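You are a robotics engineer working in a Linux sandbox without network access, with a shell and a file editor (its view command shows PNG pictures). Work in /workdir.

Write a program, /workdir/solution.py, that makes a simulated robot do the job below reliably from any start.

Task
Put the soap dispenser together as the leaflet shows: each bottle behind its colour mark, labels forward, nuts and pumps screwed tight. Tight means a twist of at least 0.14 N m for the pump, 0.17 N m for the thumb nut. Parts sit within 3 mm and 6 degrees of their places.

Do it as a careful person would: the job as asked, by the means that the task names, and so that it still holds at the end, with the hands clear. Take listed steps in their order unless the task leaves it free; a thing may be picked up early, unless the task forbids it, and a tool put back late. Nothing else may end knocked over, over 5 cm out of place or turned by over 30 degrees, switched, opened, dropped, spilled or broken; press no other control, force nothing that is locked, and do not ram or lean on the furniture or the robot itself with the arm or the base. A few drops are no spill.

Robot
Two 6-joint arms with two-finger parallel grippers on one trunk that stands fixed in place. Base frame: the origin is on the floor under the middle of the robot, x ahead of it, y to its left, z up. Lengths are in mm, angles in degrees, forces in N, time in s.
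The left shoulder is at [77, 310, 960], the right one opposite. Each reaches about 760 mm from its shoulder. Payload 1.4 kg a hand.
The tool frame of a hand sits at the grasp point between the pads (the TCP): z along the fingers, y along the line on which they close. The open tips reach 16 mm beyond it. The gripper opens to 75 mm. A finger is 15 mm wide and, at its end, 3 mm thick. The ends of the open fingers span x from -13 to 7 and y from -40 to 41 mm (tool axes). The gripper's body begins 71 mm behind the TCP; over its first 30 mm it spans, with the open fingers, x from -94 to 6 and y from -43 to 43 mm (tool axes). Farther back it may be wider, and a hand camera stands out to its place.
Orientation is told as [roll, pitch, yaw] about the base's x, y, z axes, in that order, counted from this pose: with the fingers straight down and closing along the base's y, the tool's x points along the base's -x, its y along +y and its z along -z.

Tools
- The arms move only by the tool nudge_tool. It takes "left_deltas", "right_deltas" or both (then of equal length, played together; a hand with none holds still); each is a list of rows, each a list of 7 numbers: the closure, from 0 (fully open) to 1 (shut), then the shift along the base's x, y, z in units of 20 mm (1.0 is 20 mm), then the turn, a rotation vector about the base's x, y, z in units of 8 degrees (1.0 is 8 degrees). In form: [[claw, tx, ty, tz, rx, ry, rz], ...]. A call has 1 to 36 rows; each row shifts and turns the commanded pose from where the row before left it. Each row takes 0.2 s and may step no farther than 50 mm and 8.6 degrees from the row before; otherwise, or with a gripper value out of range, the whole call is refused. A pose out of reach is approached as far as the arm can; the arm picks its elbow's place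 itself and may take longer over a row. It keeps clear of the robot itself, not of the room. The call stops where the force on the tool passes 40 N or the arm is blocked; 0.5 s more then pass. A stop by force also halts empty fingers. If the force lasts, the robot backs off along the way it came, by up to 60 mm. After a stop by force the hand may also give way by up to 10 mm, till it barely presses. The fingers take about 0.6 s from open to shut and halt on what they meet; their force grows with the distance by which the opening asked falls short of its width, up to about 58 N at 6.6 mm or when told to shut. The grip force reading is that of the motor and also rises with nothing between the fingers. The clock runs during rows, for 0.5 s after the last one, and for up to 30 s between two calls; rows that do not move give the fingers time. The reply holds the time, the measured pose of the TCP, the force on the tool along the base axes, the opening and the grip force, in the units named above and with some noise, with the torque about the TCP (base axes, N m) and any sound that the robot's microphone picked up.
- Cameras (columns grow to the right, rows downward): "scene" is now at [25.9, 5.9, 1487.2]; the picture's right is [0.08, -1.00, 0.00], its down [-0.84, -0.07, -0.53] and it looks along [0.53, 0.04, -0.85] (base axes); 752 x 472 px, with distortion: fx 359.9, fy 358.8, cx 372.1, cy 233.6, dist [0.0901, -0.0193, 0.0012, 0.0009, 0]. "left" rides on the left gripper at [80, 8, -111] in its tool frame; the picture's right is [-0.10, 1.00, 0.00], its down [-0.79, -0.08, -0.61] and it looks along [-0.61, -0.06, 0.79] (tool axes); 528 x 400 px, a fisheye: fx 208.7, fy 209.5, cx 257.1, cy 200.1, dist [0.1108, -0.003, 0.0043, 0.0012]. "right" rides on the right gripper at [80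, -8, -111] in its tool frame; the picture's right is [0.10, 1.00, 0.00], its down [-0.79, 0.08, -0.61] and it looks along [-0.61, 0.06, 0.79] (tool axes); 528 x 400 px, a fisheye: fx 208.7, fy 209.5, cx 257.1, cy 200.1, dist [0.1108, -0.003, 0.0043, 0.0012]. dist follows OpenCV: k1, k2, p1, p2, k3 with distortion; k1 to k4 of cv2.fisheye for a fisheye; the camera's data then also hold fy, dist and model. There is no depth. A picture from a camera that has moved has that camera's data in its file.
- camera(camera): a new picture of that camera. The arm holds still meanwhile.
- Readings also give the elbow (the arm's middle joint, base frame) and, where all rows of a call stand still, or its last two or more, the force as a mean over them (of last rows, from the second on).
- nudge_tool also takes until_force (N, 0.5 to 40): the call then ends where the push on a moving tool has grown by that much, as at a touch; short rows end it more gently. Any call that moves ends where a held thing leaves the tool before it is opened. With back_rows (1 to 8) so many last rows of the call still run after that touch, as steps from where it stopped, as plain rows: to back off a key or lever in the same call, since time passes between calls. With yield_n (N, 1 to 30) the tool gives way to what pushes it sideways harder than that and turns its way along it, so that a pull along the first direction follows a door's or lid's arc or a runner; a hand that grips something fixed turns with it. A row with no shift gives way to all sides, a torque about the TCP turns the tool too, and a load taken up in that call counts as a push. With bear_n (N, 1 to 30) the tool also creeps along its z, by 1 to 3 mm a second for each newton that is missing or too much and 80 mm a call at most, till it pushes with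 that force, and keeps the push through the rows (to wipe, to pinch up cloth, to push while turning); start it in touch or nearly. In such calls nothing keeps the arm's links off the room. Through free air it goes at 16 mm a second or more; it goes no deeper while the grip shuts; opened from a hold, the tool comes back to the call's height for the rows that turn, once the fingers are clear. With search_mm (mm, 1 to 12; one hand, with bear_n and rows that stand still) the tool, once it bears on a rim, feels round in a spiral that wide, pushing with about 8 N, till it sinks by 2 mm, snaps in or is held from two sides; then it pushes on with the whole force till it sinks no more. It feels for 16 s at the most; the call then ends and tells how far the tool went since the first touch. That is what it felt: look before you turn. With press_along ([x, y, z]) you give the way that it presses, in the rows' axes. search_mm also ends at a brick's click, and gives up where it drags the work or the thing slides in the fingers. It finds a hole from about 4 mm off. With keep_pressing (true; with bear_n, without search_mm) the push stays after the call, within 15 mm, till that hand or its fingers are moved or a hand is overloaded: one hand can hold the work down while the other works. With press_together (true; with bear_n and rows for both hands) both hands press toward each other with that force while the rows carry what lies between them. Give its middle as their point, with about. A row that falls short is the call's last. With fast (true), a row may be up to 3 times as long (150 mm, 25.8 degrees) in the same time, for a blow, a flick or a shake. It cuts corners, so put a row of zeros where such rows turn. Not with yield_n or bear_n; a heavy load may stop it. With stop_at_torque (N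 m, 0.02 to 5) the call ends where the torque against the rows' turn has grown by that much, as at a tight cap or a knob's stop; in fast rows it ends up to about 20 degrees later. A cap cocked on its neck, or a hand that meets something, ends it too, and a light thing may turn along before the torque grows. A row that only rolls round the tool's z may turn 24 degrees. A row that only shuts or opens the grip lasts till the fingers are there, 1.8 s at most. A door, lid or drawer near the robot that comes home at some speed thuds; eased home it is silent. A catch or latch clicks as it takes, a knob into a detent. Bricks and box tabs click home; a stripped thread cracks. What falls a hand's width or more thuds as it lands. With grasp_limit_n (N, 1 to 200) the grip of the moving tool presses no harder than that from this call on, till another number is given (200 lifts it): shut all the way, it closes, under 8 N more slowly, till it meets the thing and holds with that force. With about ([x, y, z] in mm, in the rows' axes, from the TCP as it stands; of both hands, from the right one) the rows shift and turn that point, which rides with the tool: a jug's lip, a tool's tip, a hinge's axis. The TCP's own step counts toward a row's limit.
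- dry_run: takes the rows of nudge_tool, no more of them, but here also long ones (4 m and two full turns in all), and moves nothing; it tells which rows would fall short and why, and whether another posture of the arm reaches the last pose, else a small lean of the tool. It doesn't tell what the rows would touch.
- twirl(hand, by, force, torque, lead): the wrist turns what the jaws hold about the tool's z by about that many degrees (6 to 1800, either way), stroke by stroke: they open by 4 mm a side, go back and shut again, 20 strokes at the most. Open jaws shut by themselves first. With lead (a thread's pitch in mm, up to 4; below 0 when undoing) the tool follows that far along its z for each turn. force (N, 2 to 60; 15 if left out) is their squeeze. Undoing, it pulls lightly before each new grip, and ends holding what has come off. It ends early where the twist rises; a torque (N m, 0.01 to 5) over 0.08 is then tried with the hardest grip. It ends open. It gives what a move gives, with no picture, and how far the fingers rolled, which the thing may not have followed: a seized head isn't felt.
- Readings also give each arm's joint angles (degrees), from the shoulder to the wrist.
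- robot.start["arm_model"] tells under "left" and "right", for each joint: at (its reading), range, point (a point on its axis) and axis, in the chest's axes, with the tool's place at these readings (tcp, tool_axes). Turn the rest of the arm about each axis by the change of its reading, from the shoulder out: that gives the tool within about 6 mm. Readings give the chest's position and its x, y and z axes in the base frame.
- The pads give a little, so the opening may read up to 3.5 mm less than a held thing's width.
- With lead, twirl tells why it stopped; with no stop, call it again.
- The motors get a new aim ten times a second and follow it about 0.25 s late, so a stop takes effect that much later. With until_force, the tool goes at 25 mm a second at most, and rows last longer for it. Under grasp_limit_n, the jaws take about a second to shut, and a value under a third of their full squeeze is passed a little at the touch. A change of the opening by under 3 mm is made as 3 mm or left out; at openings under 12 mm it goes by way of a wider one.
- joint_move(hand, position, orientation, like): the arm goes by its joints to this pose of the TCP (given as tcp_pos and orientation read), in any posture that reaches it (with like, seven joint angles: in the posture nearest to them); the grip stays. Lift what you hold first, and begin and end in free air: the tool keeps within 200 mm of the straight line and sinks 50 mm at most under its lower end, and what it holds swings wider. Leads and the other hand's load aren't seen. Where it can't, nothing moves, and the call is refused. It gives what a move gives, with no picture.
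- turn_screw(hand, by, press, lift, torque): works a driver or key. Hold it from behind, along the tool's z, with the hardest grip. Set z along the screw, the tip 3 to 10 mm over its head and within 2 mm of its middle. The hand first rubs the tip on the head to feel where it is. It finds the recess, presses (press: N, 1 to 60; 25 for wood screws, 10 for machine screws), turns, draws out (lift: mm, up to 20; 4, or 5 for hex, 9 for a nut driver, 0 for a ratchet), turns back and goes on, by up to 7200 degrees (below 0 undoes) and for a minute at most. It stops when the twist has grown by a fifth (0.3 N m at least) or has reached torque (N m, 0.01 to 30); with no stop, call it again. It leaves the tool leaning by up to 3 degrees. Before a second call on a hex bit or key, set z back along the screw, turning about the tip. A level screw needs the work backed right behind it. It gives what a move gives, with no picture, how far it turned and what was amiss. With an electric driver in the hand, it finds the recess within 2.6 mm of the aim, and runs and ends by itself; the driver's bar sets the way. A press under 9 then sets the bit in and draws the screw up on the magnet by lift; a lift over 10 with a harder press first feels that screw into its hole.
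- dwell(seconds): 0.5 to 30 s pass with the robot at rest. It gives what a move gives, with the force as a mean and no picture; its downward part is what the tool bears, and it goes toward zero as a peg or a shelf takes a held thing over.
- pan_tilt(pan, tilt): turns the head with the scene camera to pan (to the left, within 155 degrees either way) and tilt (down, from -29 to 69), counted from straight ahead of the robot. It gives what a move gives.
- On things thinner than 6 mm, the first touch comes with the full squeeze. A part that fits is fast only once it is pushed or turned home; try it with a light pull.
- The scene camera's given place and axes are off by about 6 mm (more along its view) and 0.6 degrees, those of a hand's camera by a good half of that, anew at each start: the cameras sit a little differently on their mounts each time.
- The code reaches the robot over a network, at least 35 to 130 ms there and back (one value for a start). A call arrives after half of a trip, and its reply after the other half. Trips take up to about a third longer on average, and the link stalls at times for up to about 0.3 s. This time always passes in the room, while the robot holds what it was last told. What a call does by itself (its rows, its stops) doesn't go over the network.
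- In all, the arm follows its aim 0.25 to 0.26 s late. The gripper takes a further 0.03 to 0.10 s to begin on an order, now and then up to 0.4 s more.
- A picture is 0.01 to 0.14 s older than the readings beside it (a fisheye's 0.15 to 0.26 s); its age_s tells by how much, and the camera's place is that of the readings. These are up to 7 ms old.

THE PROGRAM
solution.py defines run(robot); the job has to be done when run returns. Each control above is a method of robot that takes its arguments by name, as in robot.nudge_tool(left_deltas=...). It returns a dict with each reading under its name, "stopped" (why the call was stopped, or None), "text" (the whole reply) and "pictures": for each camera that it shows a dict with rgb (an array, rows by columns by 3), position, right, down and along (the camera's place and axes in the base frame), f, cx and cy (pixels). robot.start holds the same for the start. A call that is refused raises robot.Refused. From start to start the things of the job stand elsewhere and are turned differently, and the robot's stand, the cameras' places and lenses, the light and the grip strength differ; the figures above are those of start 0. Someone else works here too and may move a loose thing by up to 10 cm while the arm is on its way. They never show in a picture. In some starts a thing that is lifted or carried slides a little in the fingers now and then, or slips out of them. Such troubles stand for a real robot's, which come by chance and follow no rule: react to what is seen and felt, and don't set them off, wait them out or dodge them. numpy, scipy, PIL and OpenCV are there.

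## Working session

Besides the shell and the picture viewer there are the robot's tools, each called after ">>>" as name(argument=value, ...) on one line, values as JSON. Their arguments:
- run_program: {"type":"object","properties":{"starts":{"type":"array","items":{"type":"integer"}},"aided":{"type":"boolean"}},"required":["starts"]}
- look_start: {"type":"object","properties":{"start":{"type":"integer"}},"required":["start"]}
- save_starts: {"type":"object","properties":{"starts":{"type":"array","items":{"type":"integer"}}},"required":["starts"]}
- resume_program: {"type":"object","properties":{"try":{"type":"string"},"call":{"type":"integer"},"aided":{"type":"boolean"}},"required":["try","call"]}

Start 0 reads:
time_s: 0.0
left_tcp_pos: [274.6, 447.0, 977.1]
left_orientation: [-0.1, 0.7, 0.5]
left_force: [0.3, 0.4, 0.5]
left_wrist_torque: [-0.02, 0.0, 0.01]
left_gripper_width: 74.9
left_grasp_force: 0.0
left_joint angles: [-29.5, 6.2, 0.0, 98.9, 75.6, 90.3, -29.1]
left_elbow: [101.9, 324.0, 1222.0]
right_tcp_pos: [249.7, -477.4, 976.7]
right_orientation: [-0.3, 0.7, -0.6]
right_force: [0.0, -0.3, 0.3]
right_wrist_torque: [-0.01, -0.03, 0.01]
right_gripper_width: 74.9
right_grasp_force: 0.1
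right_joint angles: [-36.9, 5.0, 0.0, 100.2, 75.1, 90.6, -36.3]
right_elbow: [94.0, -326.1, 1223.1]
chest position: [-0.1, -0.0, 960.0]
chest axes: [[1.0, -0.0002, 0.0], [0.0002, 1.0, 0.0], [0.0, 0.0, 1.0]]
head pan, tilt: [4.7, 57.8]
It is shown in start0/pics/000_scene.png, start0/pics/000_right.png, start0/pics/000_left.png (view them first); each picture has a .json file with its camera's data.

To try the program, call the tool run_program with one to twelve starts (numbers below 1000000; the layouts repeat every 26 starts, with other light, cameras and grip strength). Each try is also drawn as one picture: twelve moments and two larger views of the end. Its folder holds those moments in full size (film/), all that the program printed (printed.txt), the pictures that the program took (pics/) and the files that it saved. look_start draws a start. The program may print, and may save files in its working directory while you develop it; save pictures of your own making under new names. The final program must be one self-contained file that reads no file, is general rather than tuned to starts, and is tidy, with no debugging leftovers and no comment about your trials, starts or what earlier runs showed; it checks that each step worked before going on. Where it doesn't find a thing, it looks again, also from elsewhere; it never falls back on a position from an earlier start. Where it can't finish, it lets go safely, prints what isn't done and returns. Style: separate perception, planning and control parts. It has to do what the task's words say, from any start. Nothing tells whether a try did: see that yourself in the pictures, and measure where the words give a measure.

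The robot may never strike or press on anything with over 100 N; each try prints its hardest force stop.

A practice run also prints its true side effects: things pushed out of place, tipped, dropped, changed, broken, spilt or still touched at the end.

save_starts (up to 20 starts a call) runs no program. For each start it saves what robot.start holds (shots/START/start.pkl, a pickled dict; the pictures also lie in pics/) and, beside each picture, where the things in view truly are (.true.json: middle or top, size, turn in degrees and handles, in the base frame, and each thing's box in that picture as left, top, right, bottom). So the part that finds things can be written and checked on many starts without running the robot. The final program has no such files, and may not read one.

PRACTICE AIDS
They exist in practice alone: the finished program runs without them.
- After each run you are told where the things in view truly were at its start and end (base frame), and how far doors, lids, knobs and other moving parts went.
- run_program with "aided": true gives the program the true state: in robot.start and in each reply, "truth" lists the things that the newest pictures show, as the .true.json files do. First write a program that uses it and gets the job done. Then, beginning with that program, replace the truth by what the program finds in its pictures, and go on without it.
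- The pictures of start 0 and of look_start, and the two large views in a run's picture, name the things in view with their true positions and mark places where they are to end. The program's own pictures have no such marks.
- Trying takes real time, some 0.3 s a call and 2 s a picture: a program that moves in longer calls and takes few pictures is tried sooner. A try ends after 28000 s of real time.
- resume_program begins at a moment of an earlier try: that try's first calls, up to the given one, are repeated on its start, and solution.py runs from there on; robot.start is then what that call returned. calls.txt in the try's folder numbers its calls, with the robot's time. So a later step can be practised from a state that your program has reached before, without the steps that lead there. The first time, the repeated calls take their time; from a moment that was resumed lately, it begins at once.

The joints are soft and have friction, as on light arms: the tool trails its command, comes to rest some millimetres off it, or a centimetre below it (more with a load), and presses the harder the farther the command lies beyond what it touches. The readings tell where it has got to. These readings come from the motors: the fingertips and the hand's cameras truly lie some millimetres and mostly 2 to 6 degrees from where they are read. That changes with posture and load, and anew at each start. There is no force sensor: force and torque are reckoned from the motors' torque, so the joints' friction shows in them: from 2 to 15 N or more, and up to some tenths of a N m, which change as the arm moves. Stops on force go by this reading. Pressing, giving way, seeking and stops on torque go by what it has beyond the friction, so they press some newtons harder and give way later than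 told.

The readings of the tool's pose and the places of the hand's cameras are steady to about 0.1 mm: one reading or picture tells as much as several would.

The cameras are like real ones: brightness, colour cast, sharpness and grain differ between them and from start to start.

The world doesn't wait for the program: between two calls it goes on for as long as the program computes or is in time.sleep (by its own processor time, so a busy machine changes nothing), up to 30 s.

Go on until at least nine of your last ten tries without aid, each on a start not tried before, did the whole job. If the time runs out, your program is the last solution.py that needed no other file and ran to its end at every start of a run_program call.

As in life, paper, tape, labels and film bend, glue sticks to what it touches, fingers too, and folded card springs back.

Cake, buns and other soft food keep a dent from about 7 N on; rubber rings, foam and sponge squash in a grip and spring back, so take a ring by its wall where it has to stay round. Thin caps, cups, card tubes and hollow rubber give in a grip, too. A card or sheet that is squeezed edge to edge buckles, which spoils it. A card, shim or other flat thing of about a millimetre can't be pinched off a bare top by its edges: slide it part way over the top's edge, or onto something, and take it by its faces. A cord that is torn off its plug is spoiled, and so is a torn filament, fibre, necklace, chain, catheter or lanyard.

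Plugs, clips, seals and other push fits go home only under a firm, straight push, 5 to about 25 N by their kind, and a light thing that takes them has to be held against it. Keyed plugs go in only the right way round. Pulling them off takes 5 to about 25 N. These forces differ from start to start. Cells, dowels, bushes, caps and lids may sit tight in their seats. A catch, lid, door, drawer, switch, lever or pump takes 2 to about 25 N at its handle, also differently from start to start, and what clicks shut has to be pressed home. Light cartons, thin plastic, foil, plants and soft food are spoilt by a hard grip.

```bash
cd /workdir; ls -laR . | head -50; cat start0/pics/*.json; nproc; free -g; python3 -c "import cv2, scipy, numpy; print(cv2.__version__, scipy.__version__, numpy.__version__)"
```

```text
.:
total 16
drwxr-xr-x  4 agent agent 4096 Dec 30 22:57 .
drwxr-xr-x 22 root  root  4096 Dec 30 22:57 ..
drwxr-xr-x  2 agent agent 4096 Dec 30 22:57 pics
drwxr-xr-x  3 agent agent 4096 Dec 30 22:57 start0

./pics:
total 8
drwxr-xr-x 2 agent agent 4096 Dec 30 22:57 .
drwxr-xr-x 4 agent agent 4096 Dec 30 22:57 ..

./start0:
total 12
drwxr-xr-x 3 agent agent 4096 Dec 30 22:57 .
drwxr-xr-x 4 agent agent 4096 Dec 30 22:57 ..
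drwxr-xr-x 2 agent agent 4096 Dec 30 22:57 pics

./start0/pics:
total 1068
drwxr-xr-x 2 agent agent   4096 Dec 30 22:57 .
drwxr-xr-x 3 agent agent   4096 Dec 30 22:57 ..
-rw-r--r-- 1 agent agent    272 Jan  1  1970 000_left.json
-rw-r--r-- 1 agent agent 311194 Jan  1  1970 000_left.png
-rw-r--r-- 1 agent agent    273 Jan  1  1970 000_right.json
-rw-r--r-- 1 agent agent 282987 Jan  1  1970 000_right.png
-rw-r--r-- 1 agent agent    270 Jan  1  1970 000_scene.json
-rw-r--r-- 1 agent agent 474415 Jan  1  1970 000_scene.png
{"position": [196.1, 455.1, 1088.8], "right": [0.0901, 0.9959, -0.0026], "down": [0.7946, -0.0703, 0.603], "along": [0.6004, -0.0564, -0.7977], "f": 208.7, "cx": 257.1, "cy": 200.1, "fy": 209.5, "dist": [0.1108, -0.003, 0.0043, 0.0012], "model": "fisheye", "age_s": 0.222}{"position": [170.6, -483.7, 1089.1], "right": [-0.0868, 0.9963, -0.0044], "down": [0.7939, 0.0718, 0.6037], "along": [0.6017, 0.0489, -0.7972], "f": 208.7, "cx": 257.1, "cy": 200.1, "fy": 209.5, "dist": [0.1108, -0.003, 0.0043, 0.0012], "model": "fisheye", "age_s": 0.201}{"position": [25.9, 5.9, 1487.2], "right": [0.0816, -0.9967, 0.0], "down": [-0.8438, -0.0691, -0.5321], "along": [0.5304, 0.0434, -0.8467], "f": 359.9, "cx": 372.1, "cy": 233.6, "fy": 358.8, "dist": [0.0901, -0.0193, 0.0012, 0.0009, 0], "model": "radial", "age_s": 0.03}2
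               total        used        free      shared  buff/cache   available
Mem:               3           0           3           0           0           3
Swap:              0           0           0
4.12.0 1.16.1 2.3.5
```

View /workdir/start0/pics/000_scene.png

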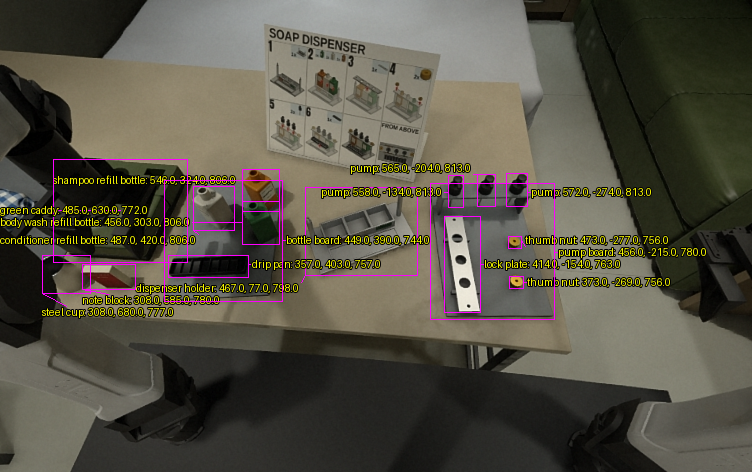

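View /workdir/start0/pics/000_right.png

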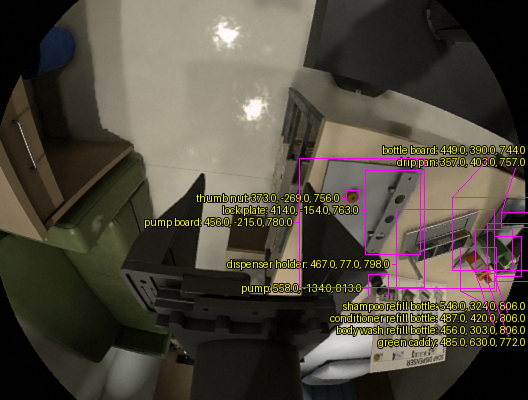

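View /workdir/start0/pics/000_left.png

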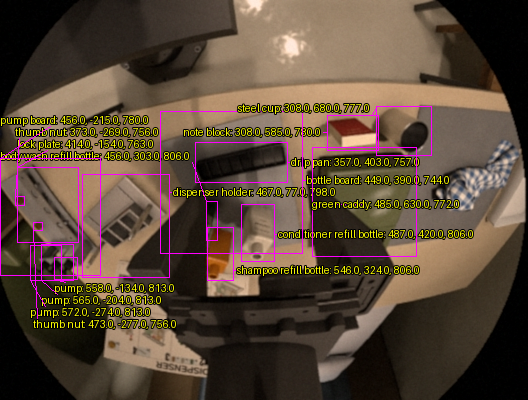

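>>> save_starts(starts=[0,1,2,3,4,5,6,7,8,9,10,11,12])

```text
shots/0: start.pkl, pics/000_scene.true.json, pics/000_right.true.json, pics/000_left.true.json
shots/1: start.pkl, pics/000_scene.true.json, pics/000_right.true.json, pics/000_left.true.json
shots/2: start.pkl, pics/000_scene.true.json, pics/000_right.true.json, pics/000_left.true.json
shots/3: start.pkl, pics/000_scene.true.json, pics/000_right.true.json, pics/000_left.true.json
shots/4: start.pkl, pics/000_scene.true.json, pics/000_right.true.json, pics/000_left.true.json
shots/5: start.pkl, pics/000_scene.true.json, pics/000_right.true.json, pics/000_left.true.json
shots/6: start.pkl, pics/000_scene.true.json, pics/000_right.true.json, pics/000_left.true.json
shots/7: start.pkl, pics/000_scene.true.json, pics/000_right.true.json, pics/000_left.true.json
shots/8: start.pkl, pics/000_scene.true.json, pics/000_right.true.json, pics/000_left.true.json
shots/9: start.pkl, pics/000_scene.true.json, pics/000_right.true.json, pics/000_left.true.json
shots/10: start.pkl, pics/000_scene.true.json, pics/000_right.true.json, pics/000_left.true.json
shots/11: start.pkl, pics/000_scene.true.json, pics/000_right.true.json, pics/000_left.true.json
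shots/12: start.pkl, pics/000_scene.true.json, pics/000_right.true.json, pics/000_left.true.json
```

>>> save_starts(starts=[13,14,15,16,17,18,19,20,21,22,23,24,25])

```text
shots/13: start.pkl, pics/000_scene.true.json, pics/000_right.true.json, pics/000_left.true.json
shots/14: start.pkl, pics/000_scene.true.json, pics/000_right.true.json, pics/000_left.true.json
shots/15: start.pkl, pics/000_scene.true.json, pics/000_right.true.json, pics/000_left.true.json
shots/16: start.pkl, pics/000_scene.true.json, pics/000_right.true.json, pics/000_left.true.json
shots/17: start.pkl, pics/000_scene.true.json, pics/000_right.true.json, pics/000_left.true.json
shots/18: start.pkl, pics/000_scene.true.json, pics/000_right.true.json, pics/000_left.true.json
shots/19: start.pkl, pics/000_scene.true.json, pics/000_right.true.json, pics/000_left.true.json
shots/20: start.pkl, pics/000_scene.true.json, pics/000_right.true.json, pics/000_left.true.json
shots/21: start.pkl, pics/000_scene.true.json, pics/000_right.true.json, pics/000_left.true.json
shots/22: start.pkl, pics/000_scene.true.json, pics/000_right.true.json, pics/000_left.true.json
shots/23: start.pkl, pics/000_scene.true.json, pics/000_right.true.json, pics/000_left.true.json
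shots/24: start.pkl, pics/000_scene.true.json, pics/000_right.true.json, pics/000_left.true.json
shots/25: start.pkl, pics/000_scene.true.json, pics/000_right.true.json, pics/000_left.true.json
```

```bash
cd /workdir; ls -R shots/0; cat shots/0/pics/000_scene.true.json; python3 -c "
import pickle
d=pickle.load(open('shots/0/start.pkl','rb'))
for k,v in d.items():
    if k=='pictures':
        for c,p in v.items(): print(c,{a:(b if a!='rgb' else b.shape) for a,b in p.items()})
    else: print(k,v)
"
```

```text
shots/0:
pics
start.pkl

shots/0/pics:
000_left.json
000_left.png
000_left.true.json
000_right.json
000_right.png
000_right.true.json
000_scene.json
000_scene.png
000_scene.true.json
{"time_s": 0.0, "things": [{"name": "dispenser holder", "centre": [467.0, 77.0, 798.0], "size": [240.0, 124.0, 117.0], "yaw": -64.0, "tilt": 0, "foot_top_z": [740.0, 857.0], "box": [305, 187, 417, 275]}, {"name": "shampoo refill bottle", "centre": [546.0, 324.0, 806.0], "size": [48.0, 48.0, 114.0], "yaw": -30.0, "tilt": 0, "foot_top_z": [749.0, 863.0], "box": [242, 169, 279, 211]}, {"name": "conditioner refill bottle", "centre": [487.0, 420.0, 806.0], "size": [48.0, 48.0, 114.0], "yaw": -119.0, "tilt": 0, "foot_top_z": [749.0, 863.0], "box": [193, 186, 234, 230]}, {"name": "body wash refill bottle", "centre": [456.0, 303.0, 806.0], "size": [48.0, 48.0, 114.0], "yaw": -143.0, "tilt": 0, "foot_top_z": [749.0, 863.0], "box": [242, 201, 279, 244]}, {"name": "lock plate", "centre": [414.0, -154.0, 763.0], "size": [238.0, 42.0, 4.0], "yaw": 6.0, "tilt": 0, "foot_top_z": [761.0, 765.0], "box": [444, 216, 480, 312]}, {"name": "drip pan", "centre": [357.0, 403.0, 757.0], "size": [160.0, 40.0, 17.0], "yaw": -83.0, "tilt": 0, "foot_top_z": [749.0, 766.0], "box": [168, 255, 248, 277]}, {"name":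 "pump", "centre": [558.0, -134.0, 813.0], "size": [30.0, 41.0, 105.0], "yaw": -84.0, "tilt": 0, "foot_top_z": [761.0, 866.0], "box": [448, 175, 463, 207]}, {"name": "pump", "centre": [565.0, -204.0, 813.0], "size": [30.0, 41.0, 105.0], "yaw": -84.0, "tilt": 0, "foot_top_z": [761.0, 866.0], "box": [477, 174, 495, 206]}, {"name": "pump", "centre": [572.0, -274.0, 813.0], "size": [30.0, 41.0, 105.0], "yaw": -84.0, "tilt": 0, "foot_top_z": [761.0, 866.0], "box": [506, 173, 527, 206]}, {"name": "thumb nut", "centre": [373.0, -269.0, 756.0], "size": [25.0, 25.0, 15.0], "yaw": -166.0, "tilt": 0, "foot_top_z": [749.0, 764.0], "box": [509, 276, 523, 288]}, {"name": "thumb nut", "centre": [473.0, -277.0, 756.0], "size": [25.0, 25.0, 15.0], "yaw": -61.0, "tilt": 0, "foot_top_z": [749.0, 764.0], "box": [508, 236, 521, 248]}, {"name": "note block", "centre": [308.0, 585.0, 780.0], "size": [52.0, 16.0, 80.0], "yaw": -86.0, "tilt": 0, "foot_top_z": [740.0, 820.0], "box": [82, 264, 135, 289]}, {"name": "bottle board", "centre": [449.0, 390.0, 744.0], "size": [220.0, 320.0, 9.0], "yaw": -83.0, "tilt": 0, "foot_top_z": [740.0, 749.0], "box": [164, 180, 282, 301]}, {"name": "steel cup", "centre": [308.0, 680.0, 777.0], "size": [52.0, 52.0, 75.0], "yaw": -90.0, "tilt": 0, "foot_top_z": [740.0, 815.0], "box": [42, 255, 90, 293]}, {"name": "green caddy", "centre": [485.0, 630.0, 772.0], "size": [170.0, 240.0, 64.0], "yaw": -90.0, "tilt": 0, "foot_top_z": [740.0, 804.0], "box": [53, 159, 187, 262]}, {"name": "pump board", "centre": [456.0, -215.0, 780.0], "size": [220.0, 320.0, 81.0], "yaw": -84.0, "tilt": 0, "foot_top_z": [740.0, 821.0], "box": [430, 183, 554, 319]}]}stopped None
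text time_s: 0.0
left_tcp_pos: [274.6, 447.0, 977.1]
left_orientation: [-0.1, 0.7, 0.5]
left_force: [0.3, 0.4, 0.5]
left_wrist_torque: [-0.02, 0.0, 0.01]
left_gripper_width: 74.9
left_grasp_force: 0.0
left_joint angles: [-29.5, 6.2, 0.0, 98.9, 75.6, 90.3, -29.1]
left_elbow: [101.9, 324.0, 1222.0]
right_tcp_pos: [249.7, -477.4, 976.7]
right_orientation: [-0.3, 0.7, -0.6]
right_force: [0.0, -0.3, 0.3]
right_wrist_torque: [-0.01, -0.03, 0.01]
right_gripper_width: 74.9
right_grasp_force: 0.1
right_joint angles: [-36.9, 5.0, 0.0, 100.2, 75.1, 90.6, -36.3]
right_elbow: [94.0, -326.1, 1223.1]
chest position: [-0.1, -0.0, 960.0]
chest axes: [[1.0, -0.0002, 0.0], [0.0002, 1.0, 0.0], [0.0, 0.0, 1.0]]
head pan, tilt: [4.7, 57.8]
time_s 0.0
left_tcp_pos [274.6, 447.0, 977.1]
left_orientation [-0.1, 0.7, 0.5]
left_force [0.3, 0.4, 0.5]
left_wrist_torque [-0.02, 0.0, 0.01]
left_gripper_width 74.9
left_grasp_force 0.0
left_joint angles [-29.5, 6.2, 0.0, 98.9, 75.6, 90.3, -29.1]
left_elbow [101.9, 324.0, 1222.0]
right_tcp_pos [249.7, -477.4, 976.7]
right_orientation [-0.3, 0.7, -0.6]
right_force [0.0, -0.3, 0.3]
right_wrist_torque [-0.01, -0.03, 0.01]
right_gripper_width 74.9
right_grasp_force 0.1
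right_joint angles [-36.9, 5.0, 0.0, 100.2, 75.1, 90.6, -36.3]
right_elbow [94.0, -326.1, 1223.1]
chest position [-0.1, -0.0, 960.0]
chest axes [[1.0, -0.0002, 0.0], [0.0002, 1.0, 0.0], [0.0, 0.0, 1.0]]
head pan, tilt [4.7, 57.8]
scene {'position': array([  25.9,    5.9, 1487.2]), 'right': array([ 0.0816, -0.9967,  0.    ]), 'down': array([-0.8438, -0.0691, -0.5321]), 'along': array([ 0.5304,  0.0434, -0.8467]), 'f': 359.9, 'cx': 372.1, 'cy': 233.6, 'fy': 358.8, 'dist': array([ 0.0901, -0.0193,  0.0012,  0.0009,  0.    ]), 'model': 'radial', 'age_s': 0.03, 'rgb': (472, 752, 3)}
right {'position': array([ 170.6, -483.7, 1089.1]), 'right': array([-0.0868,  0.9963, -0.0044]), 'down': array([0.7939, 0.0718, 0.6037]), 'along': array([ 0.6017,  0.0489, -0.7972]), 'f': 208.7, 'cx': 257.1, 'cy': 200.1, 'fy': 209.5, 'dist': array([ 0.1108, -0.003 ,  0.0043,  0.0012]), 'model': 'fisheye', 'age_s': 0.201, 'rgb': (400, 528, 3)}
left {'position': array([ 196.1,  455.1, 1088.8]), 'right': array([ 0.0901,  0.9959, -0.0026]), 'down': array([ 0.7946, -0.0703,  0.603 ]), 'along': array([ 0.6004, -0.0564, -0.7977]), 'f': 208.7, 'cx': 257.1, 'cy': 200.1, 'fy': 209.5, 'dist': array([ 0.1108, -0.003 ,  0.0043,  0.0012]), 'model': 'fisheye', 'age_s': 0.222, 'rgb': (400, 528, 3)}
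arm_model {'left': {'at': [-29.55, 6.15, 0.0, 98.91, 75.63, 90.28, -29.07], 'range': [[-148.0, 173.0], [-88.0, 118.0], [0.0, 0.0], [2.0, 175.0], [-88.0, 88.0], [2.0, 178.0], [-118.0, 118.0]], 'point': [[60.0, 300.0, -40.9], [77.4, 309.8, 0.0], [77.4, 309.8, 0.0], [102.0, 323.8, 262.5], [321.4, 448.2, 256.8], [355.0, 467.2, 182.3], [320.2, 447.7, 147.5]], 'axis': [[0.0, 0.0, -1.0], [-0.4931, 0.87, 0.0], [0.0, 0.0, 0.0], [-0.4931, 0.87, 0.0], [-0.4931, 0.87, 0.0], [0.8699, 0.4931, -0.012], [0.0129, 0.0017, 0.9999]], 'slides': [False, False, False, False, False, False, False], 'tcp': [274.5, 447.1, 17.0], 'tool_axes': [[-0.9999, -0.0082, 0.0129], [-0.0082, 1.0, -0.0015], [-0.0129, -0.0017, -0.9999]]}, 'right': {'at': [-36.92, 5.0, 0.0, 100.23, 75.11, 90.65, -36.35], 'range': [[-148.0, 173.0], [-88.0, 118.0], [0.0, 0.0], [2.0, 175.0], [-88.0, 88.0], [2.0, 178.0], [-118.0, 118.0]], 'point': [[60.0, -300.0, -40.9], [76.0, -312.0, 0.0], [76.0, -312.0, 0.0], [94.4, -325.8, 263.0], [296.0, -477.3, 256.5], [327.2, -500.8, 182.3], [295.2, -477.2, 147.2]], 'axis': [[0.0, 0.0, 1.0], [0.6007, 0.7995, 0.0], [0.0, 0.0, 0.0], [0.6007, 0.7995, 0.0], [0.6007, 0.7995, 0.0], [-0.7995, 0.6007, 0.0061], [-0.0116, -0.0054, -0.9999]], 'slides': [False, False, False, False, False, False, False], 'tcp': [249.7, -477.5, 16.7], 'tool_axes': [[-0.9999, 0.01, 0.0116], [0.0099, 0.9999, -0.0055], [-0.0116, -0.0054, -0.9999]]}}
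```

```bash
cd /workdir; mkdir -p tmp; cat > tmp/mont.py <<'E'
import pickle,cv2,numpy as np
for g in range(0,26,6):
    ims=[]
    for s in range(g,g+6):
        if s<26:
            d=pickle.load(open(f'shots/{s}/start.pkl','rb'))
            im=d['pictures']['scene']['rgb'][:,:,::-1].copy()
            cv2.putText(im,str(s),(5,25),0,0.9,(0,255,255),2)
        else: im=np.zeros((472,752,3),np.uint8)
        ims.append(im)
    m=np.vstack([np.hstack(ims[i:i+2]) for i in (0,2,4)])
    cv2.imwrite(f'tmp/m{g}.png',m)
d=pickle.load(open(f'shots/0/start.pkl','rb'))
im=d['pictures']['scene']['rgb'][:,:,::-1]
cv2.imwrite('tmp/a.png',cv2.resize(im[10:330,150:570],None,fx=3.5,fy=3.5,interpolation=cv2.INTER_CUBIC))
E
python3 tmp/mont.py
```

```text
(no output)
```

View /workdir/tmp/a.png

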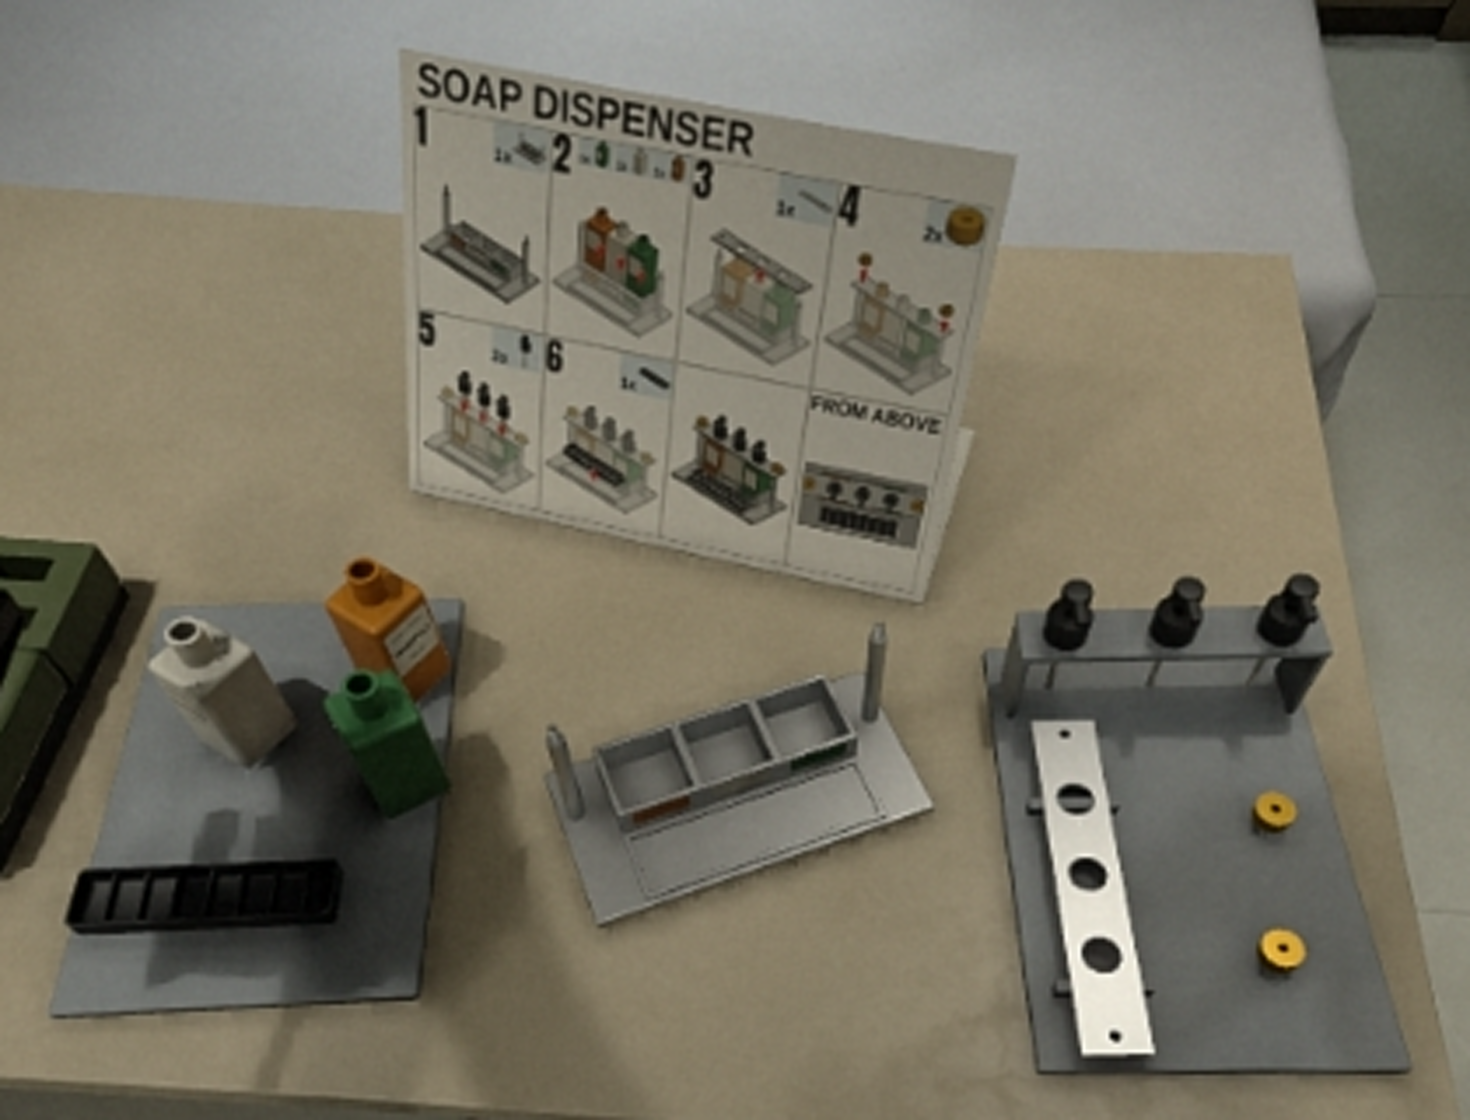

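View /workdir/tmp/m0.png

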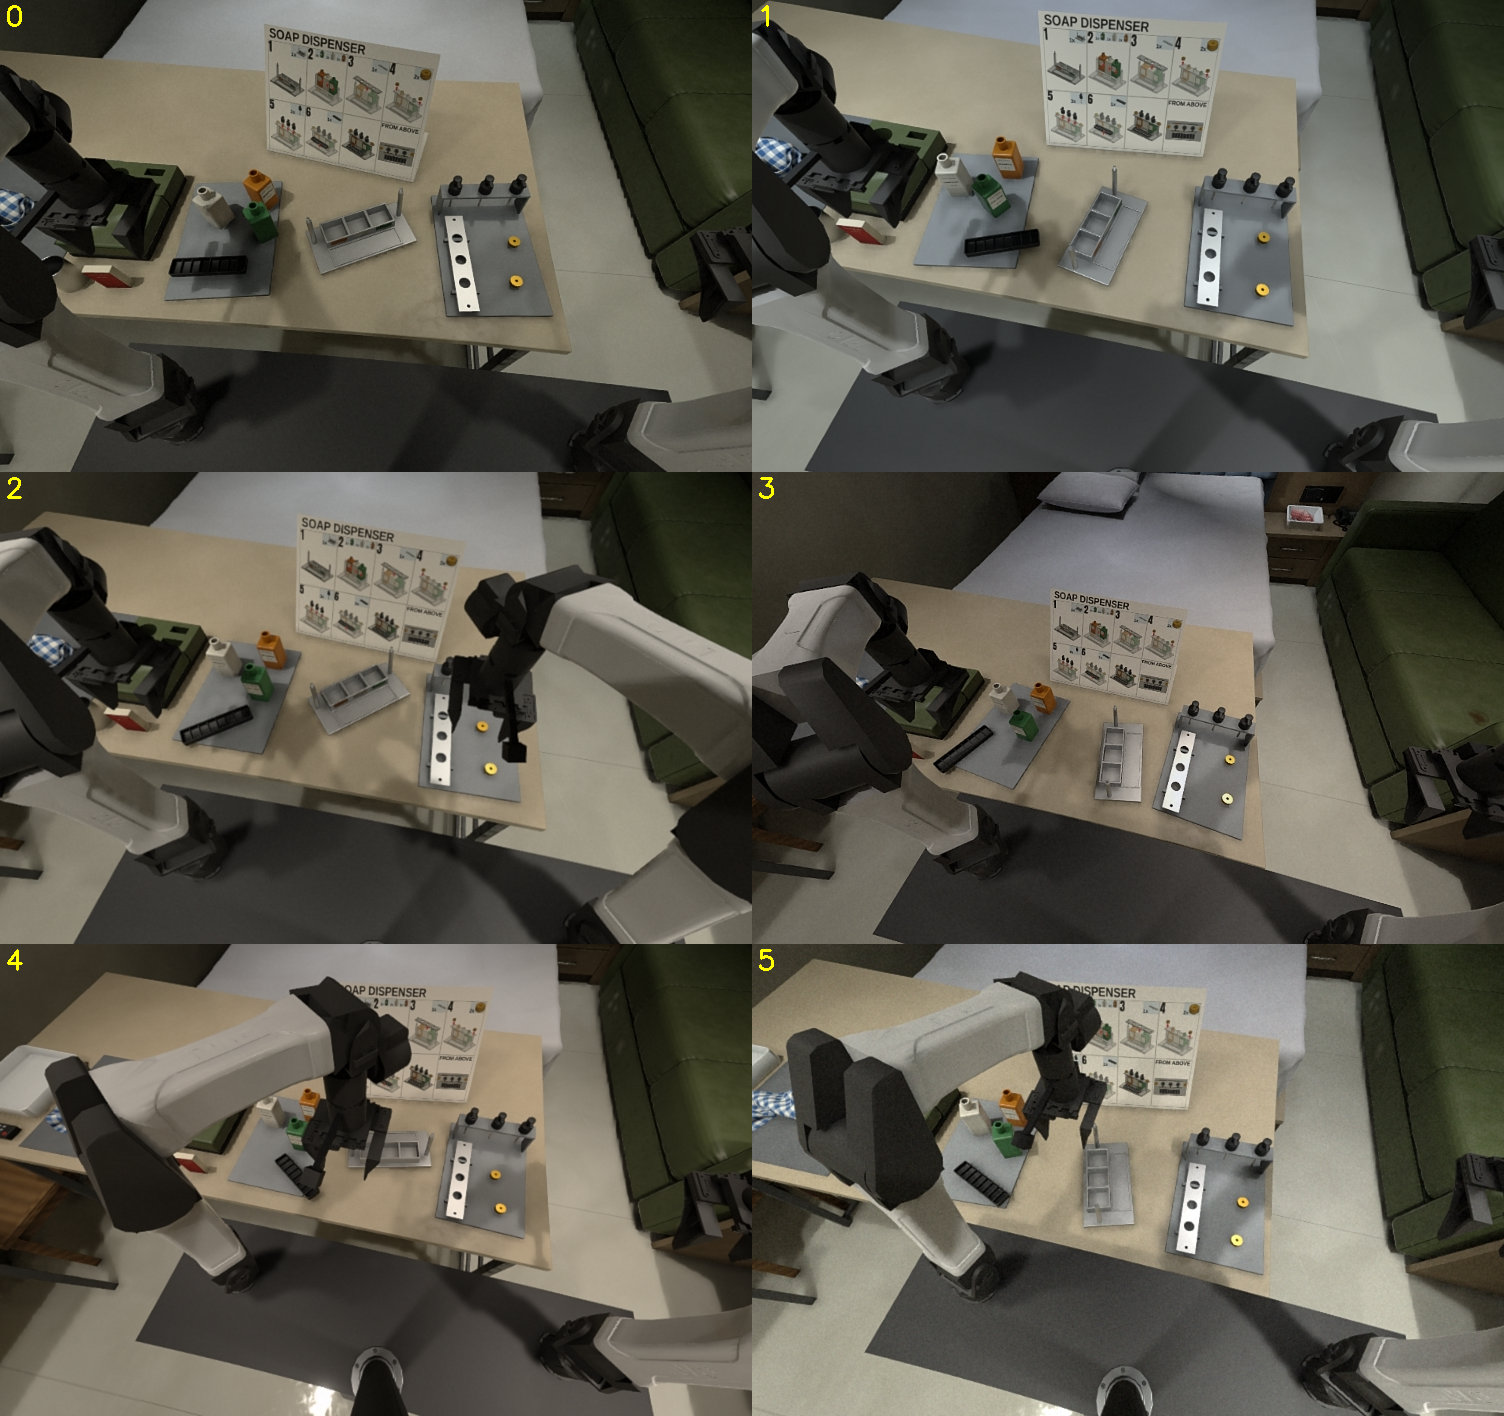

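View /workdir/tmp/m6.png

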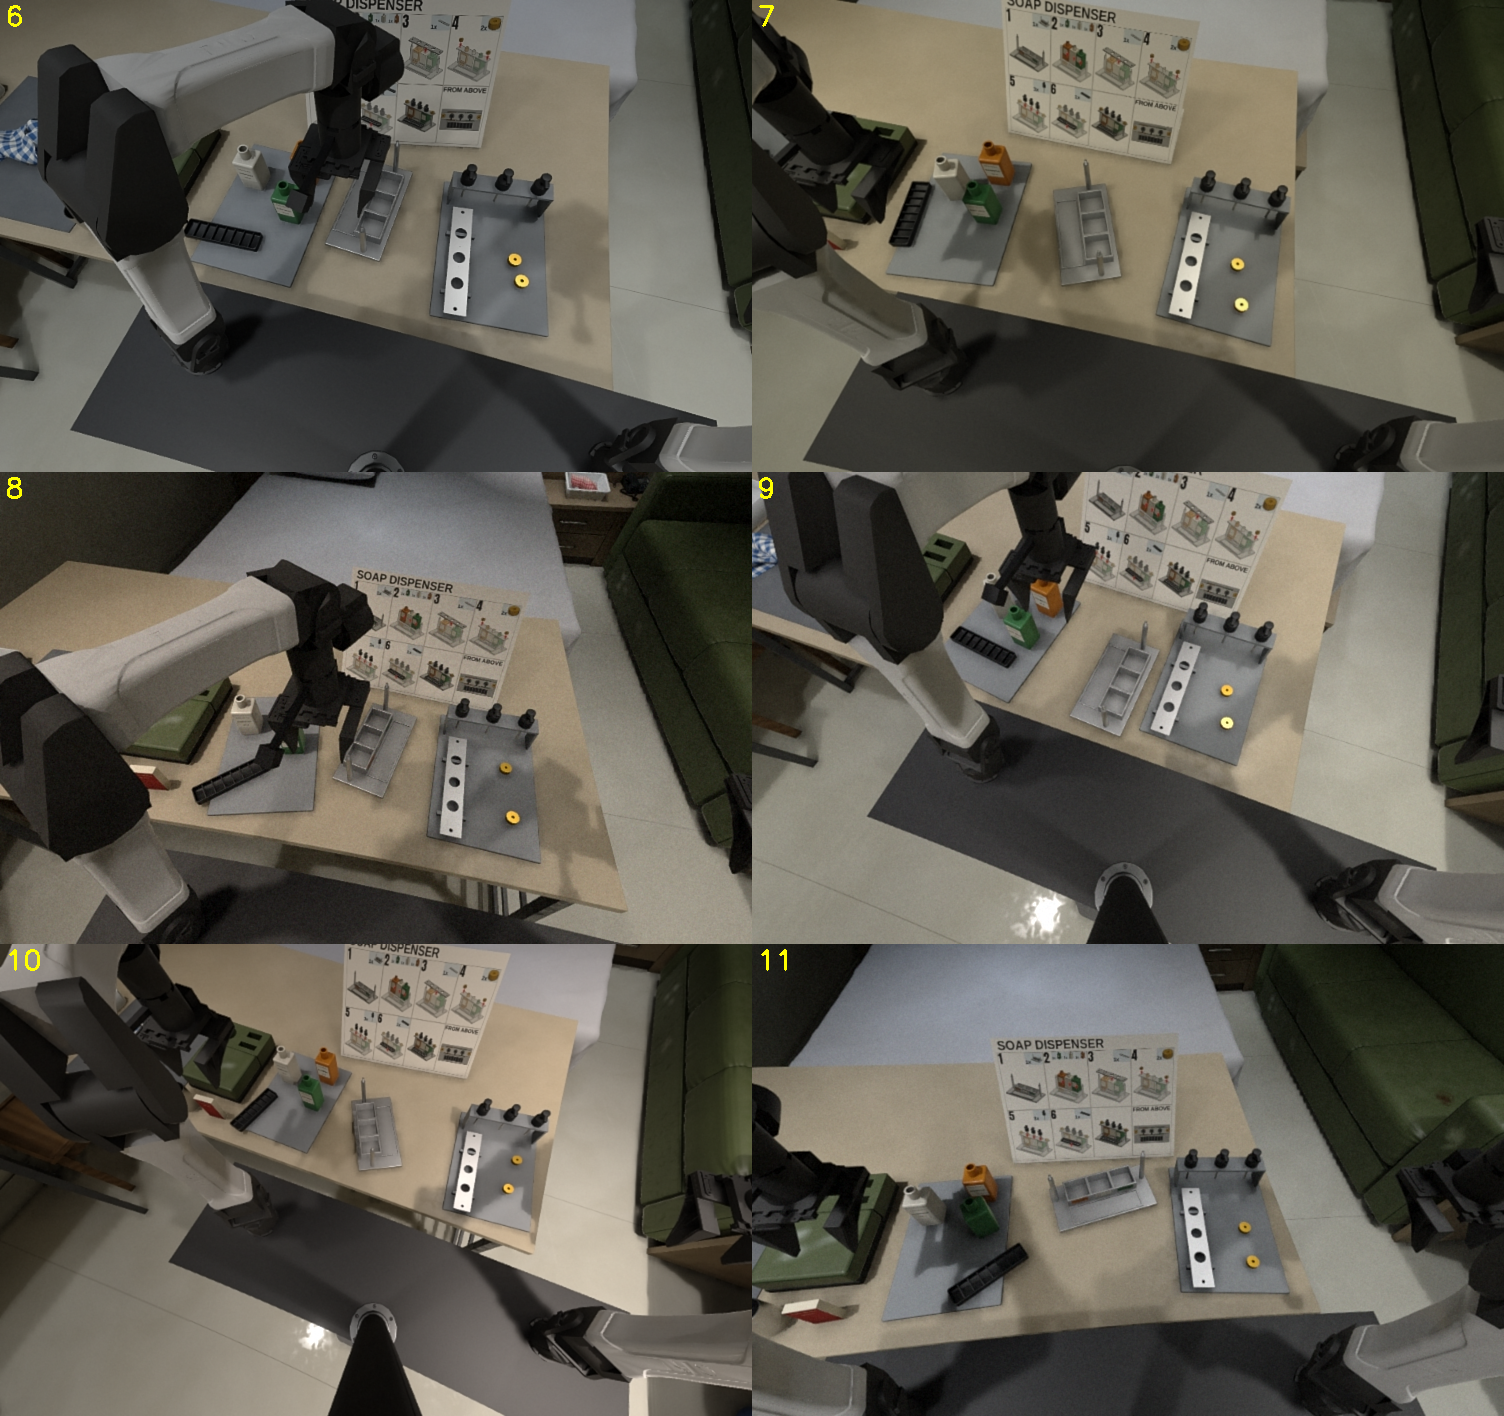

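```bash
cd /workdir; cat > tmp/tr.py <<'E'
import json,pickle,numpy as np
for s in range(26):
    T={}
    for c in ('scene','left','right'):
        for t in json.load(open(f'shots/{s}/pics/000_{c}.true.json'))['things']:
            T[(t['name'],tuple(t['centre']))]=t
    out=[]
    for n,k in (('dispenser holder','H'),('shampoo refill bottle','O'),('conditioner refill bottle','W'),('body wash refill bottle','G'),('drip pan','pan'),('lock plate','pl'),('pump board','PB'),('bottle board','BB')):
        for (nm,c),t in T.items():
            if nm==n: out.append(f"{k} {c[0]:.0f},{c[1]:.0f} {t['yaw']:.0f}")
    d=pickle.load(open(f'shots/{s}/start.pkl','rb'))
    h=[t for t in T.values() if t['name']=='dispenser holder'][0]
    print(s,' | '.join(out),h['foot_top_z'],h['size'])
for s in range(26):
    d=pickle.load(open(f'shots/{s}/start.pkl','rb'))
    print(s,d['left_tcp_pos'],d['left_orientation'],d['right_tcp_pos'],d['right_orientation'],d['chest position'],d['head pan, tilt'],d['pictures']['scene']['position'],d['pictures']['scene']['f'],d['pictures']['left']['f'])
E
python3 tmp/tr.py
```

```text
0 H 467,77 -64 | O 546,324 -30 | W 487,420 -119 | G 456,303 -143 | pan 357,403 -83 | pl 414,-154 6 | PB 456,-215 -84 | BB 449,390 -83 [740.0, 857.0] [240.0, 124.0, 117.0]
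1 H 429,134 -12 | O 555,401 -81 | W 479,502 -75 | G 444,401 -31 | pan 351,350 112 | pl 413,-109 1 | PB 450,-173 -89 | BB 443,439 -81 [740.0, 857.0] [240.0, 124.0, 117.0]
2 H 488,132 -49 | O 555,378 -90 | W 510,488 -90 | G 450,378 -90 | pan 341,449 -52 | pl 403,-86 2 | PB 441,-150 -88 | BB 450,433 -90 [740.0, 857.0] [240.0, 124.0, 117.0]
3 H 370,115 10 | O 492,391 -98 | W 463,507 -98 | G 388,406 -98 | pan 302,558 -25 | pl 375,-52 -6 | PB 404,-120 -96 | BB 396,461 -98 [740.0, 857.0] [240.0, 124.0, 117.0]
4 H 488,77 103 | O 554,325 -91 | W 512,436 -91 | G 449,327 -91 | pan 341,308 -125 | pl 429,-131 -2 | PB 463,-197 -92 | BB 451,382 -91 [740.0, 857.0] [240.0, 124.0, 117.0]
5 H 374,149 18 | O 505,444 -87 | W 452,530 -151 | G 405,422 -152 | pan 290,454 67 | pl 355,-71 1 | PB 392,-136 -89 | BB 397,493 -87 [740.0, 857.0] [240.0, 124.0, 117.0]
6 H 444,138 175 | O 487,295 -91 | W 445,406 -91 | G 382,297 -91 | pan 293,418 -89 | pl 362,-69 5 | PB 404,-131 -85 | BB 383,352 -91 [740.0, 857.0] [240.0, 124.0, 117.0]
7 H 399,183 -159 | O 497,408 -85 | W 437,484 108 | G 392,399 -85 | pan 358,559 10 | pl 369,-52 -3 | PB 401,-119 -93 | BB 388,454 -85 [740.0, 857.0] [240.0, 124.0, 117.0]
8 H 490,79 -13 | O 545,291 -3 | W 488,394 -78 | G 452,274 -78 | pan 344,379 132 | pl 419,-104 -2 | PB 453,-171 -92 | BB 441,328 -78 [740.0, 857.0] [240.0, 124.0, 117.0]
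9 H 343,160 177 | O 479,389 -98 | W 435,489 127 | G 375,403 -98 | pan 315,485 82 | pl 374,26 -1 | PB 409,-40 -91 | BB 382,458 -98 [740.0, 857.0] [240.0, 124.0, 117.0]
10 H 424,174 28 | O 553,381 -92 | W 511,492 -92 | G 448,384 -92 | pan 358,536 166 | pl 395,-109 6 | PB 437,-170 -84 | BB 450,439 -92 [740.0, 857.0] [240.0, 124.0, 117.0]
11 H 484,7 -76 | O 509,284 -88 | W 460,392 -88 | G 422,272 117 | pan 310,246 125 | pl 363,-198 -4 | PB 394,-265 -94 | BB 402,335 -88 [740.0, 857.0] [240.0, 124.0, 117.0]
12 H 410,159 -172 | O 485,311 -64 | W 448,441 -91 | G 387,331 -91 | pan 325,458 -38 | pl 340,-114 5 | PB 381,-176 -85 | BB 388,386 -91 [740.0, 857.0] [240.0, 124.0, 117.0]
13 H 343,135 -28 | O 484,363 -144 | W 449,453 -89 | G 391,342 -89 | pan 320,417 -85 | pl 364,-80 2 | PB 402,-143 -88 | BB 390,397 -89 [740.0, 857.0] [240.0, 124.0, 117.0]
14 H 433,111 10 | O 552,378 -63 | W 523,492 -90 | G 451,392 -105 | pan 353,438 -90 | pl 414,-83 5 | PB 455,-145 -85 | BB 463,437 -90 [740.0, 857.0] [240.0, 124.0, 117.0]
15 H 358,189 169 | O 486,369 -98 | W 455,445 163 | G 388,366 -68 | pan 343,526 -167 | pl 369,-68 3 | PB 408,-131 -87 | BB 390,438 -98 [740.0, 857.0] [240.0, 124.0, 117.0]
16 H 365,136 19 | O 476,377 -93 | W 437,489 -93 | G 371,382 -93 | pan 318,534 171 | pl 374,-68 1 | PB 411,-132 -89 | BB 374,437 -93 [740.0, 857.0] [240.0, 124.0, 117.0]
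17 H 485,92 -41 | O 526,293 116 | W 497,414 -95 | G 428,310 -95 | pan 344,386 73 | pl 420,-138 0 | PB 456,-203 -90 | BB 433,364 -95 [740.0, 857.0] [240.0, 124.0, 117.0]
18 H 471,119 -77 | O 499,357 -82 | W 454,434 79 | G 395,343 -82 | pan 291,326 89 | pl 376,-109 1 | PB 414,-173 -89 | BB 388,397 -82 [740.0, 857.0] [240.0, 124.0, 117.0]
19 H 369,118 -17 | O 502,428 -85 | W 433,515 -23 | G 397,419 -85 | pan 306,480 116 | pl 354,-56 0 | PB 391,-121 -90 | BB 393,474 -85 [740.0, 857.0] [240.0, 124.0, 117.0]
20 H 408,138 20 | O 552,382 -88 | W 519,504 -124 | G 447,378 -88 | pan 356,339 105 | pl 416,-95 1 | PB 453,-159 -89 | BB 445,433 -88 [740.0, 857.0] [240.0, 124.0, 117.0]
21 H 351,127 -22 | O 435,312 -88 | W 386,420 -88 | G 331,308 -88 | pan 260,436 39 | pl 322,-110 -3 | PB 354,-177 -93 | BB 328,363 -88 [740.0, 857.0] [240.0, 124.0, 117.0]
22 H 403,131 -8 | O 496,323 -93 | W 449,420 -105 | G 392,329 -93 | pan 299,398 -120 | pl 371,-146 3 | PB 411,-209 -87 | BB 395,383 -93 [740.0, 857.0] [240.0, 124.0, 117.0]
23 H 394,179 165 | O 481,392 -71 | W 437,493 166 | G 384,410 -92 | pan 292,527 117 | pl 352,-46 4 | PB 393,-108 -86 | BB 387,465 -92 [740.0, 857.0] [240.0, 124.0, 117.0]
24 H 495,57 98 | O 602,280 -93 | W 562,351 -116 | G 497,285 -93 | pan 423,377 89 | pl 471,-169 -1 | PB 506,-235 -91 | BB 500,340 -93 [740.0, 857.0] [240.0, 124.0, 117.0]
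25 H 392,163 29 | O 492,377 -97 | W 464,470 176 | G 384,408 63 | pan 294,516 -83 | pl 375,-58 -3 | PB 408,-125 -93 | BB 394,444 -97 [740.0, 857.0] [240.0, 124.0, 117.0]
0 [274.6, 447.0, 977.1] [-0.1, 0.7, 0.5] [249.7, -477.4, 976.7] [-0.3, 0.7, -0.6] [-0.1, -0.0, 960.0] [4.7, 57.8] [  25.9    5.9 1487.2] 359.9 208.7
1 [258.7, 469.8, 976.1] [0.3, 0.3, 0.6] [266.0, -456.1, 978.4] [-0.2, 1.1, -0.6] [-0.1, 0.1, 960.0] [11.7, 60.1] [  22.    14.1 1484.4] 360.7 208.7
2 [255.2, 473.9, 976.4] [0.0, 0.0, 0.4] [310.8, -117.6, 980.4] [0.8, 0.1, 0.5] [-0.1, -0.1, 960.1] [10.4, 58.7] [  24.    12.8 1486.1] 332.2 208.7
3 [248.4, 478.3, 1011.2] [0.3, 0.5, 0.5] [274.0, -445.7, 978.1] [-0.1, 1.0, -0.6] [-0.1, 0.0, 959.9] [13.1, 53.5] [  29.1   17.4 1492.8] 280.3 208.7
4 [246.7, 114.4, 1033.1] [-1.0, -0.2, -0.5] [257.2, -473.6, 980.4] [-0.4, 0.0, -0.5] [0.0, -0.1, 960.0] [12.5, 62.4] [  19.    14.5 1481.6] 290.8 208.7
5 [333.7, 214.6, 979.5] [0.5, -0.4, -0.5] [280.2, -441.7, 1010.3] [-0.6, 0.0, -0.6] [0.2, 0.1, 960.0] [13.9, 62.1] [  19.    16.1 1482. ] 317.7 208.7
6 [297.8, 147.3, 980.5] [-0.7, 0.1, -0.5] [273.0, -449.0, 977.9] [-0.2, 0.0, -0.3] [0.3, -0.1, 959.9] [14.4, 63.0] [  17.7   16.4 1480.9] 383.3 208.7
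7 [240.9, 486.3, 976.2] [0.1, 0.3, 0.6] [282.9, -436.0, 978.2] [0.0, 0.7, -0.5] [0.0, -0.0, 960.0] [11.3, 61.3] [  20.5   13.3 1482.9] 384.6 208.7
8 [298.4, 146.2, 1019.5] [-0.7, -0.1, -0.7] [255.7, -467.5, 977.6] [0.0, 0.9, -0.5] [-0.0, 0.0, 960.0] [10.3, 51.4] [  32.1   14.1 1495.8] 358.1 208.7
9 [324.3, 279.5, 979.7] [-0.2, -0.4, -0.3] [291.9, -413.2, 978.6] [0.0, 0.9, -0.5] [0.1, -0.0, 960.0] [19.8, 66.9] [  11.    20.5 1476.6] 347.7 208.7
10 [255.4, 476.1, 1029.1] [0.6, -0.2, 0.6] [270.5, -450.6, 977.6] [-0.2, 1.1, -0.6] [-0.1, 0.0, 959.9] [21.0, 68.0] [   9.2   21.1 1475.5] 276.5 208.7
11 [288.2, 418.0, 976.2] [0.3, 1.2, 0.3] [227.3, -501.6, 978.0] [-0.2, 0.5, -0.5] [-0.0, 0.1, 960.0] [-4.2, 55.5] [  28.7   -5.5 1490.1] 352.0 208.7
12 [258.5, 467.9, 976.9] [0.2, 0.6, 0.5] [296.5, -152.9, 980.1] [0.6, 0.0, 0.4] [-0.1, 0.2, 960.1] [12.0, 62.5] [  19.1   13.8 1481.5] 387.8 208.7
13 [305.9, 128.7, 980.2] [-0.6, 0.1, -0.7] [307.4, -126.4, 979.8] [0.5, 0.2, 0.5] [0.1, 0.1, 959.9] [16.5, 61.7] [  18.7   19.2 1482.5] 340.2 208.7
14 [255.6, 473.6, 976.9] [0.3, 0.0, 0.4] [304.2, -134.5, 980.2] [0.7, -0.1, 0.6] [0.0, 0.0, 960.0] [9.9, 59.2] [  23.6   12.1 1485.4] 332.7 208.7
15 [244.4, 480.8, 1022.8] [0.4, 0.0, 0.6] [277.4, -438.9, 1012.9] [-0.2, 0.8, -0.6] [-0.1, -0.0, 960.1] [29.0, 62.0] [  12.6   32.5 1482.1] 270.3 208.7
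16 [247.8, 479.9, 979.0] [0.2, 0.1, 0.5] [275.5, -441.9, 976.4] [-0.4, 0.7, -0.5] [-0.1, -0.1, 960.0] [25.5, 55.4] [  21.7   32.3 1490.2] 334.0 208.7
17 [305.3, 133.1, 980.1] [-0.2, -0.1, -0.7] [254.8, -471.0, 1025.9] [-0.4, -0.1, -0.4] [0.0, -0.1, 959.8] [13.9, 52.4] [  30.    18.8 1494.3] 343.5 208.7
18 [262.5, 463.7, 1001.0] [0.2, 0.5, 0.3] [263.2, -460.8, 1021.4] [-0.6, 0.3, -0.5] [-0.1, 0.1, 960.0] [13.3, 57.0] [  25.2   16.8 1488.2] 378.2 208.7
19 [245.6, 482.4, 977.1] [0.2, 0.2, 0.6] [313.7, -110.7, 980.5] [0.7, 0.0, 0.4] [-0.1, 0.0, 959.9] [17.9, 61.3] [  18.7   20.9 1483. ] 279.7 208.7
20 [255.4, 472.5, 1005.6] [0.3, 0.5, 0.5] [270.1, -454.3, 978.5] [-0.2, 0.7, -0.5] [0.0, -0.1, 960.2] [4.9, 64.1] [  18.1    5.5 1479.7] 358.4 208.7
21 [314.5, 105.1, 980.6] [-0.5, 0.1, -0.6] [260.8, -466.1, 977.7] [-0.4, 0.4, -0.6] [-0.0, -0.2, 959.8] [6.1, 62.5] [  20.1    7.1 1481.5] 334.7 208.7
22 [267.9, 451.4, 977.2] [0.2, 0.4, 0.5] [258.8, -473.0, 981.2] [-0.6, 0.0, -0.6] [0.0, -0.1, 959.9] [1.0, 68.6] [1.2200e+01 1.0000e+00 1.4749e+03] 372.9 208.7
23 [324.1, 227.8, 979.7] [0.3, -0.3, -0.3] [281.7, -429.3, 999.7] [-0.2, 1.2, -0.4] [-0.0, 0.1, 959.9] [23.6, 62.2] [  15.3   26.7 1481.9] 366.3 208.7
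24 [279.4, 435.2, 1000.9] [0.4, 0.9, 0.5] [241.1, -485.2, 978.0] [0.0, 0.3, -0.6] [-0.1, 0.1, 959.9] [10.3, 50.2] [  33.2   14.4 1497.4] 282.8 208.7
25 [279.4, 182.1, 1004.8] [-0.7, 0.0, -0.2] [310.0, -119.4, 980.4] [0.6, 0.0, 0.6] [0.1, -0.0, 959.8] [17.5, 60.5] [  19.9   20.7 1484. ] 291.0 208.7
```

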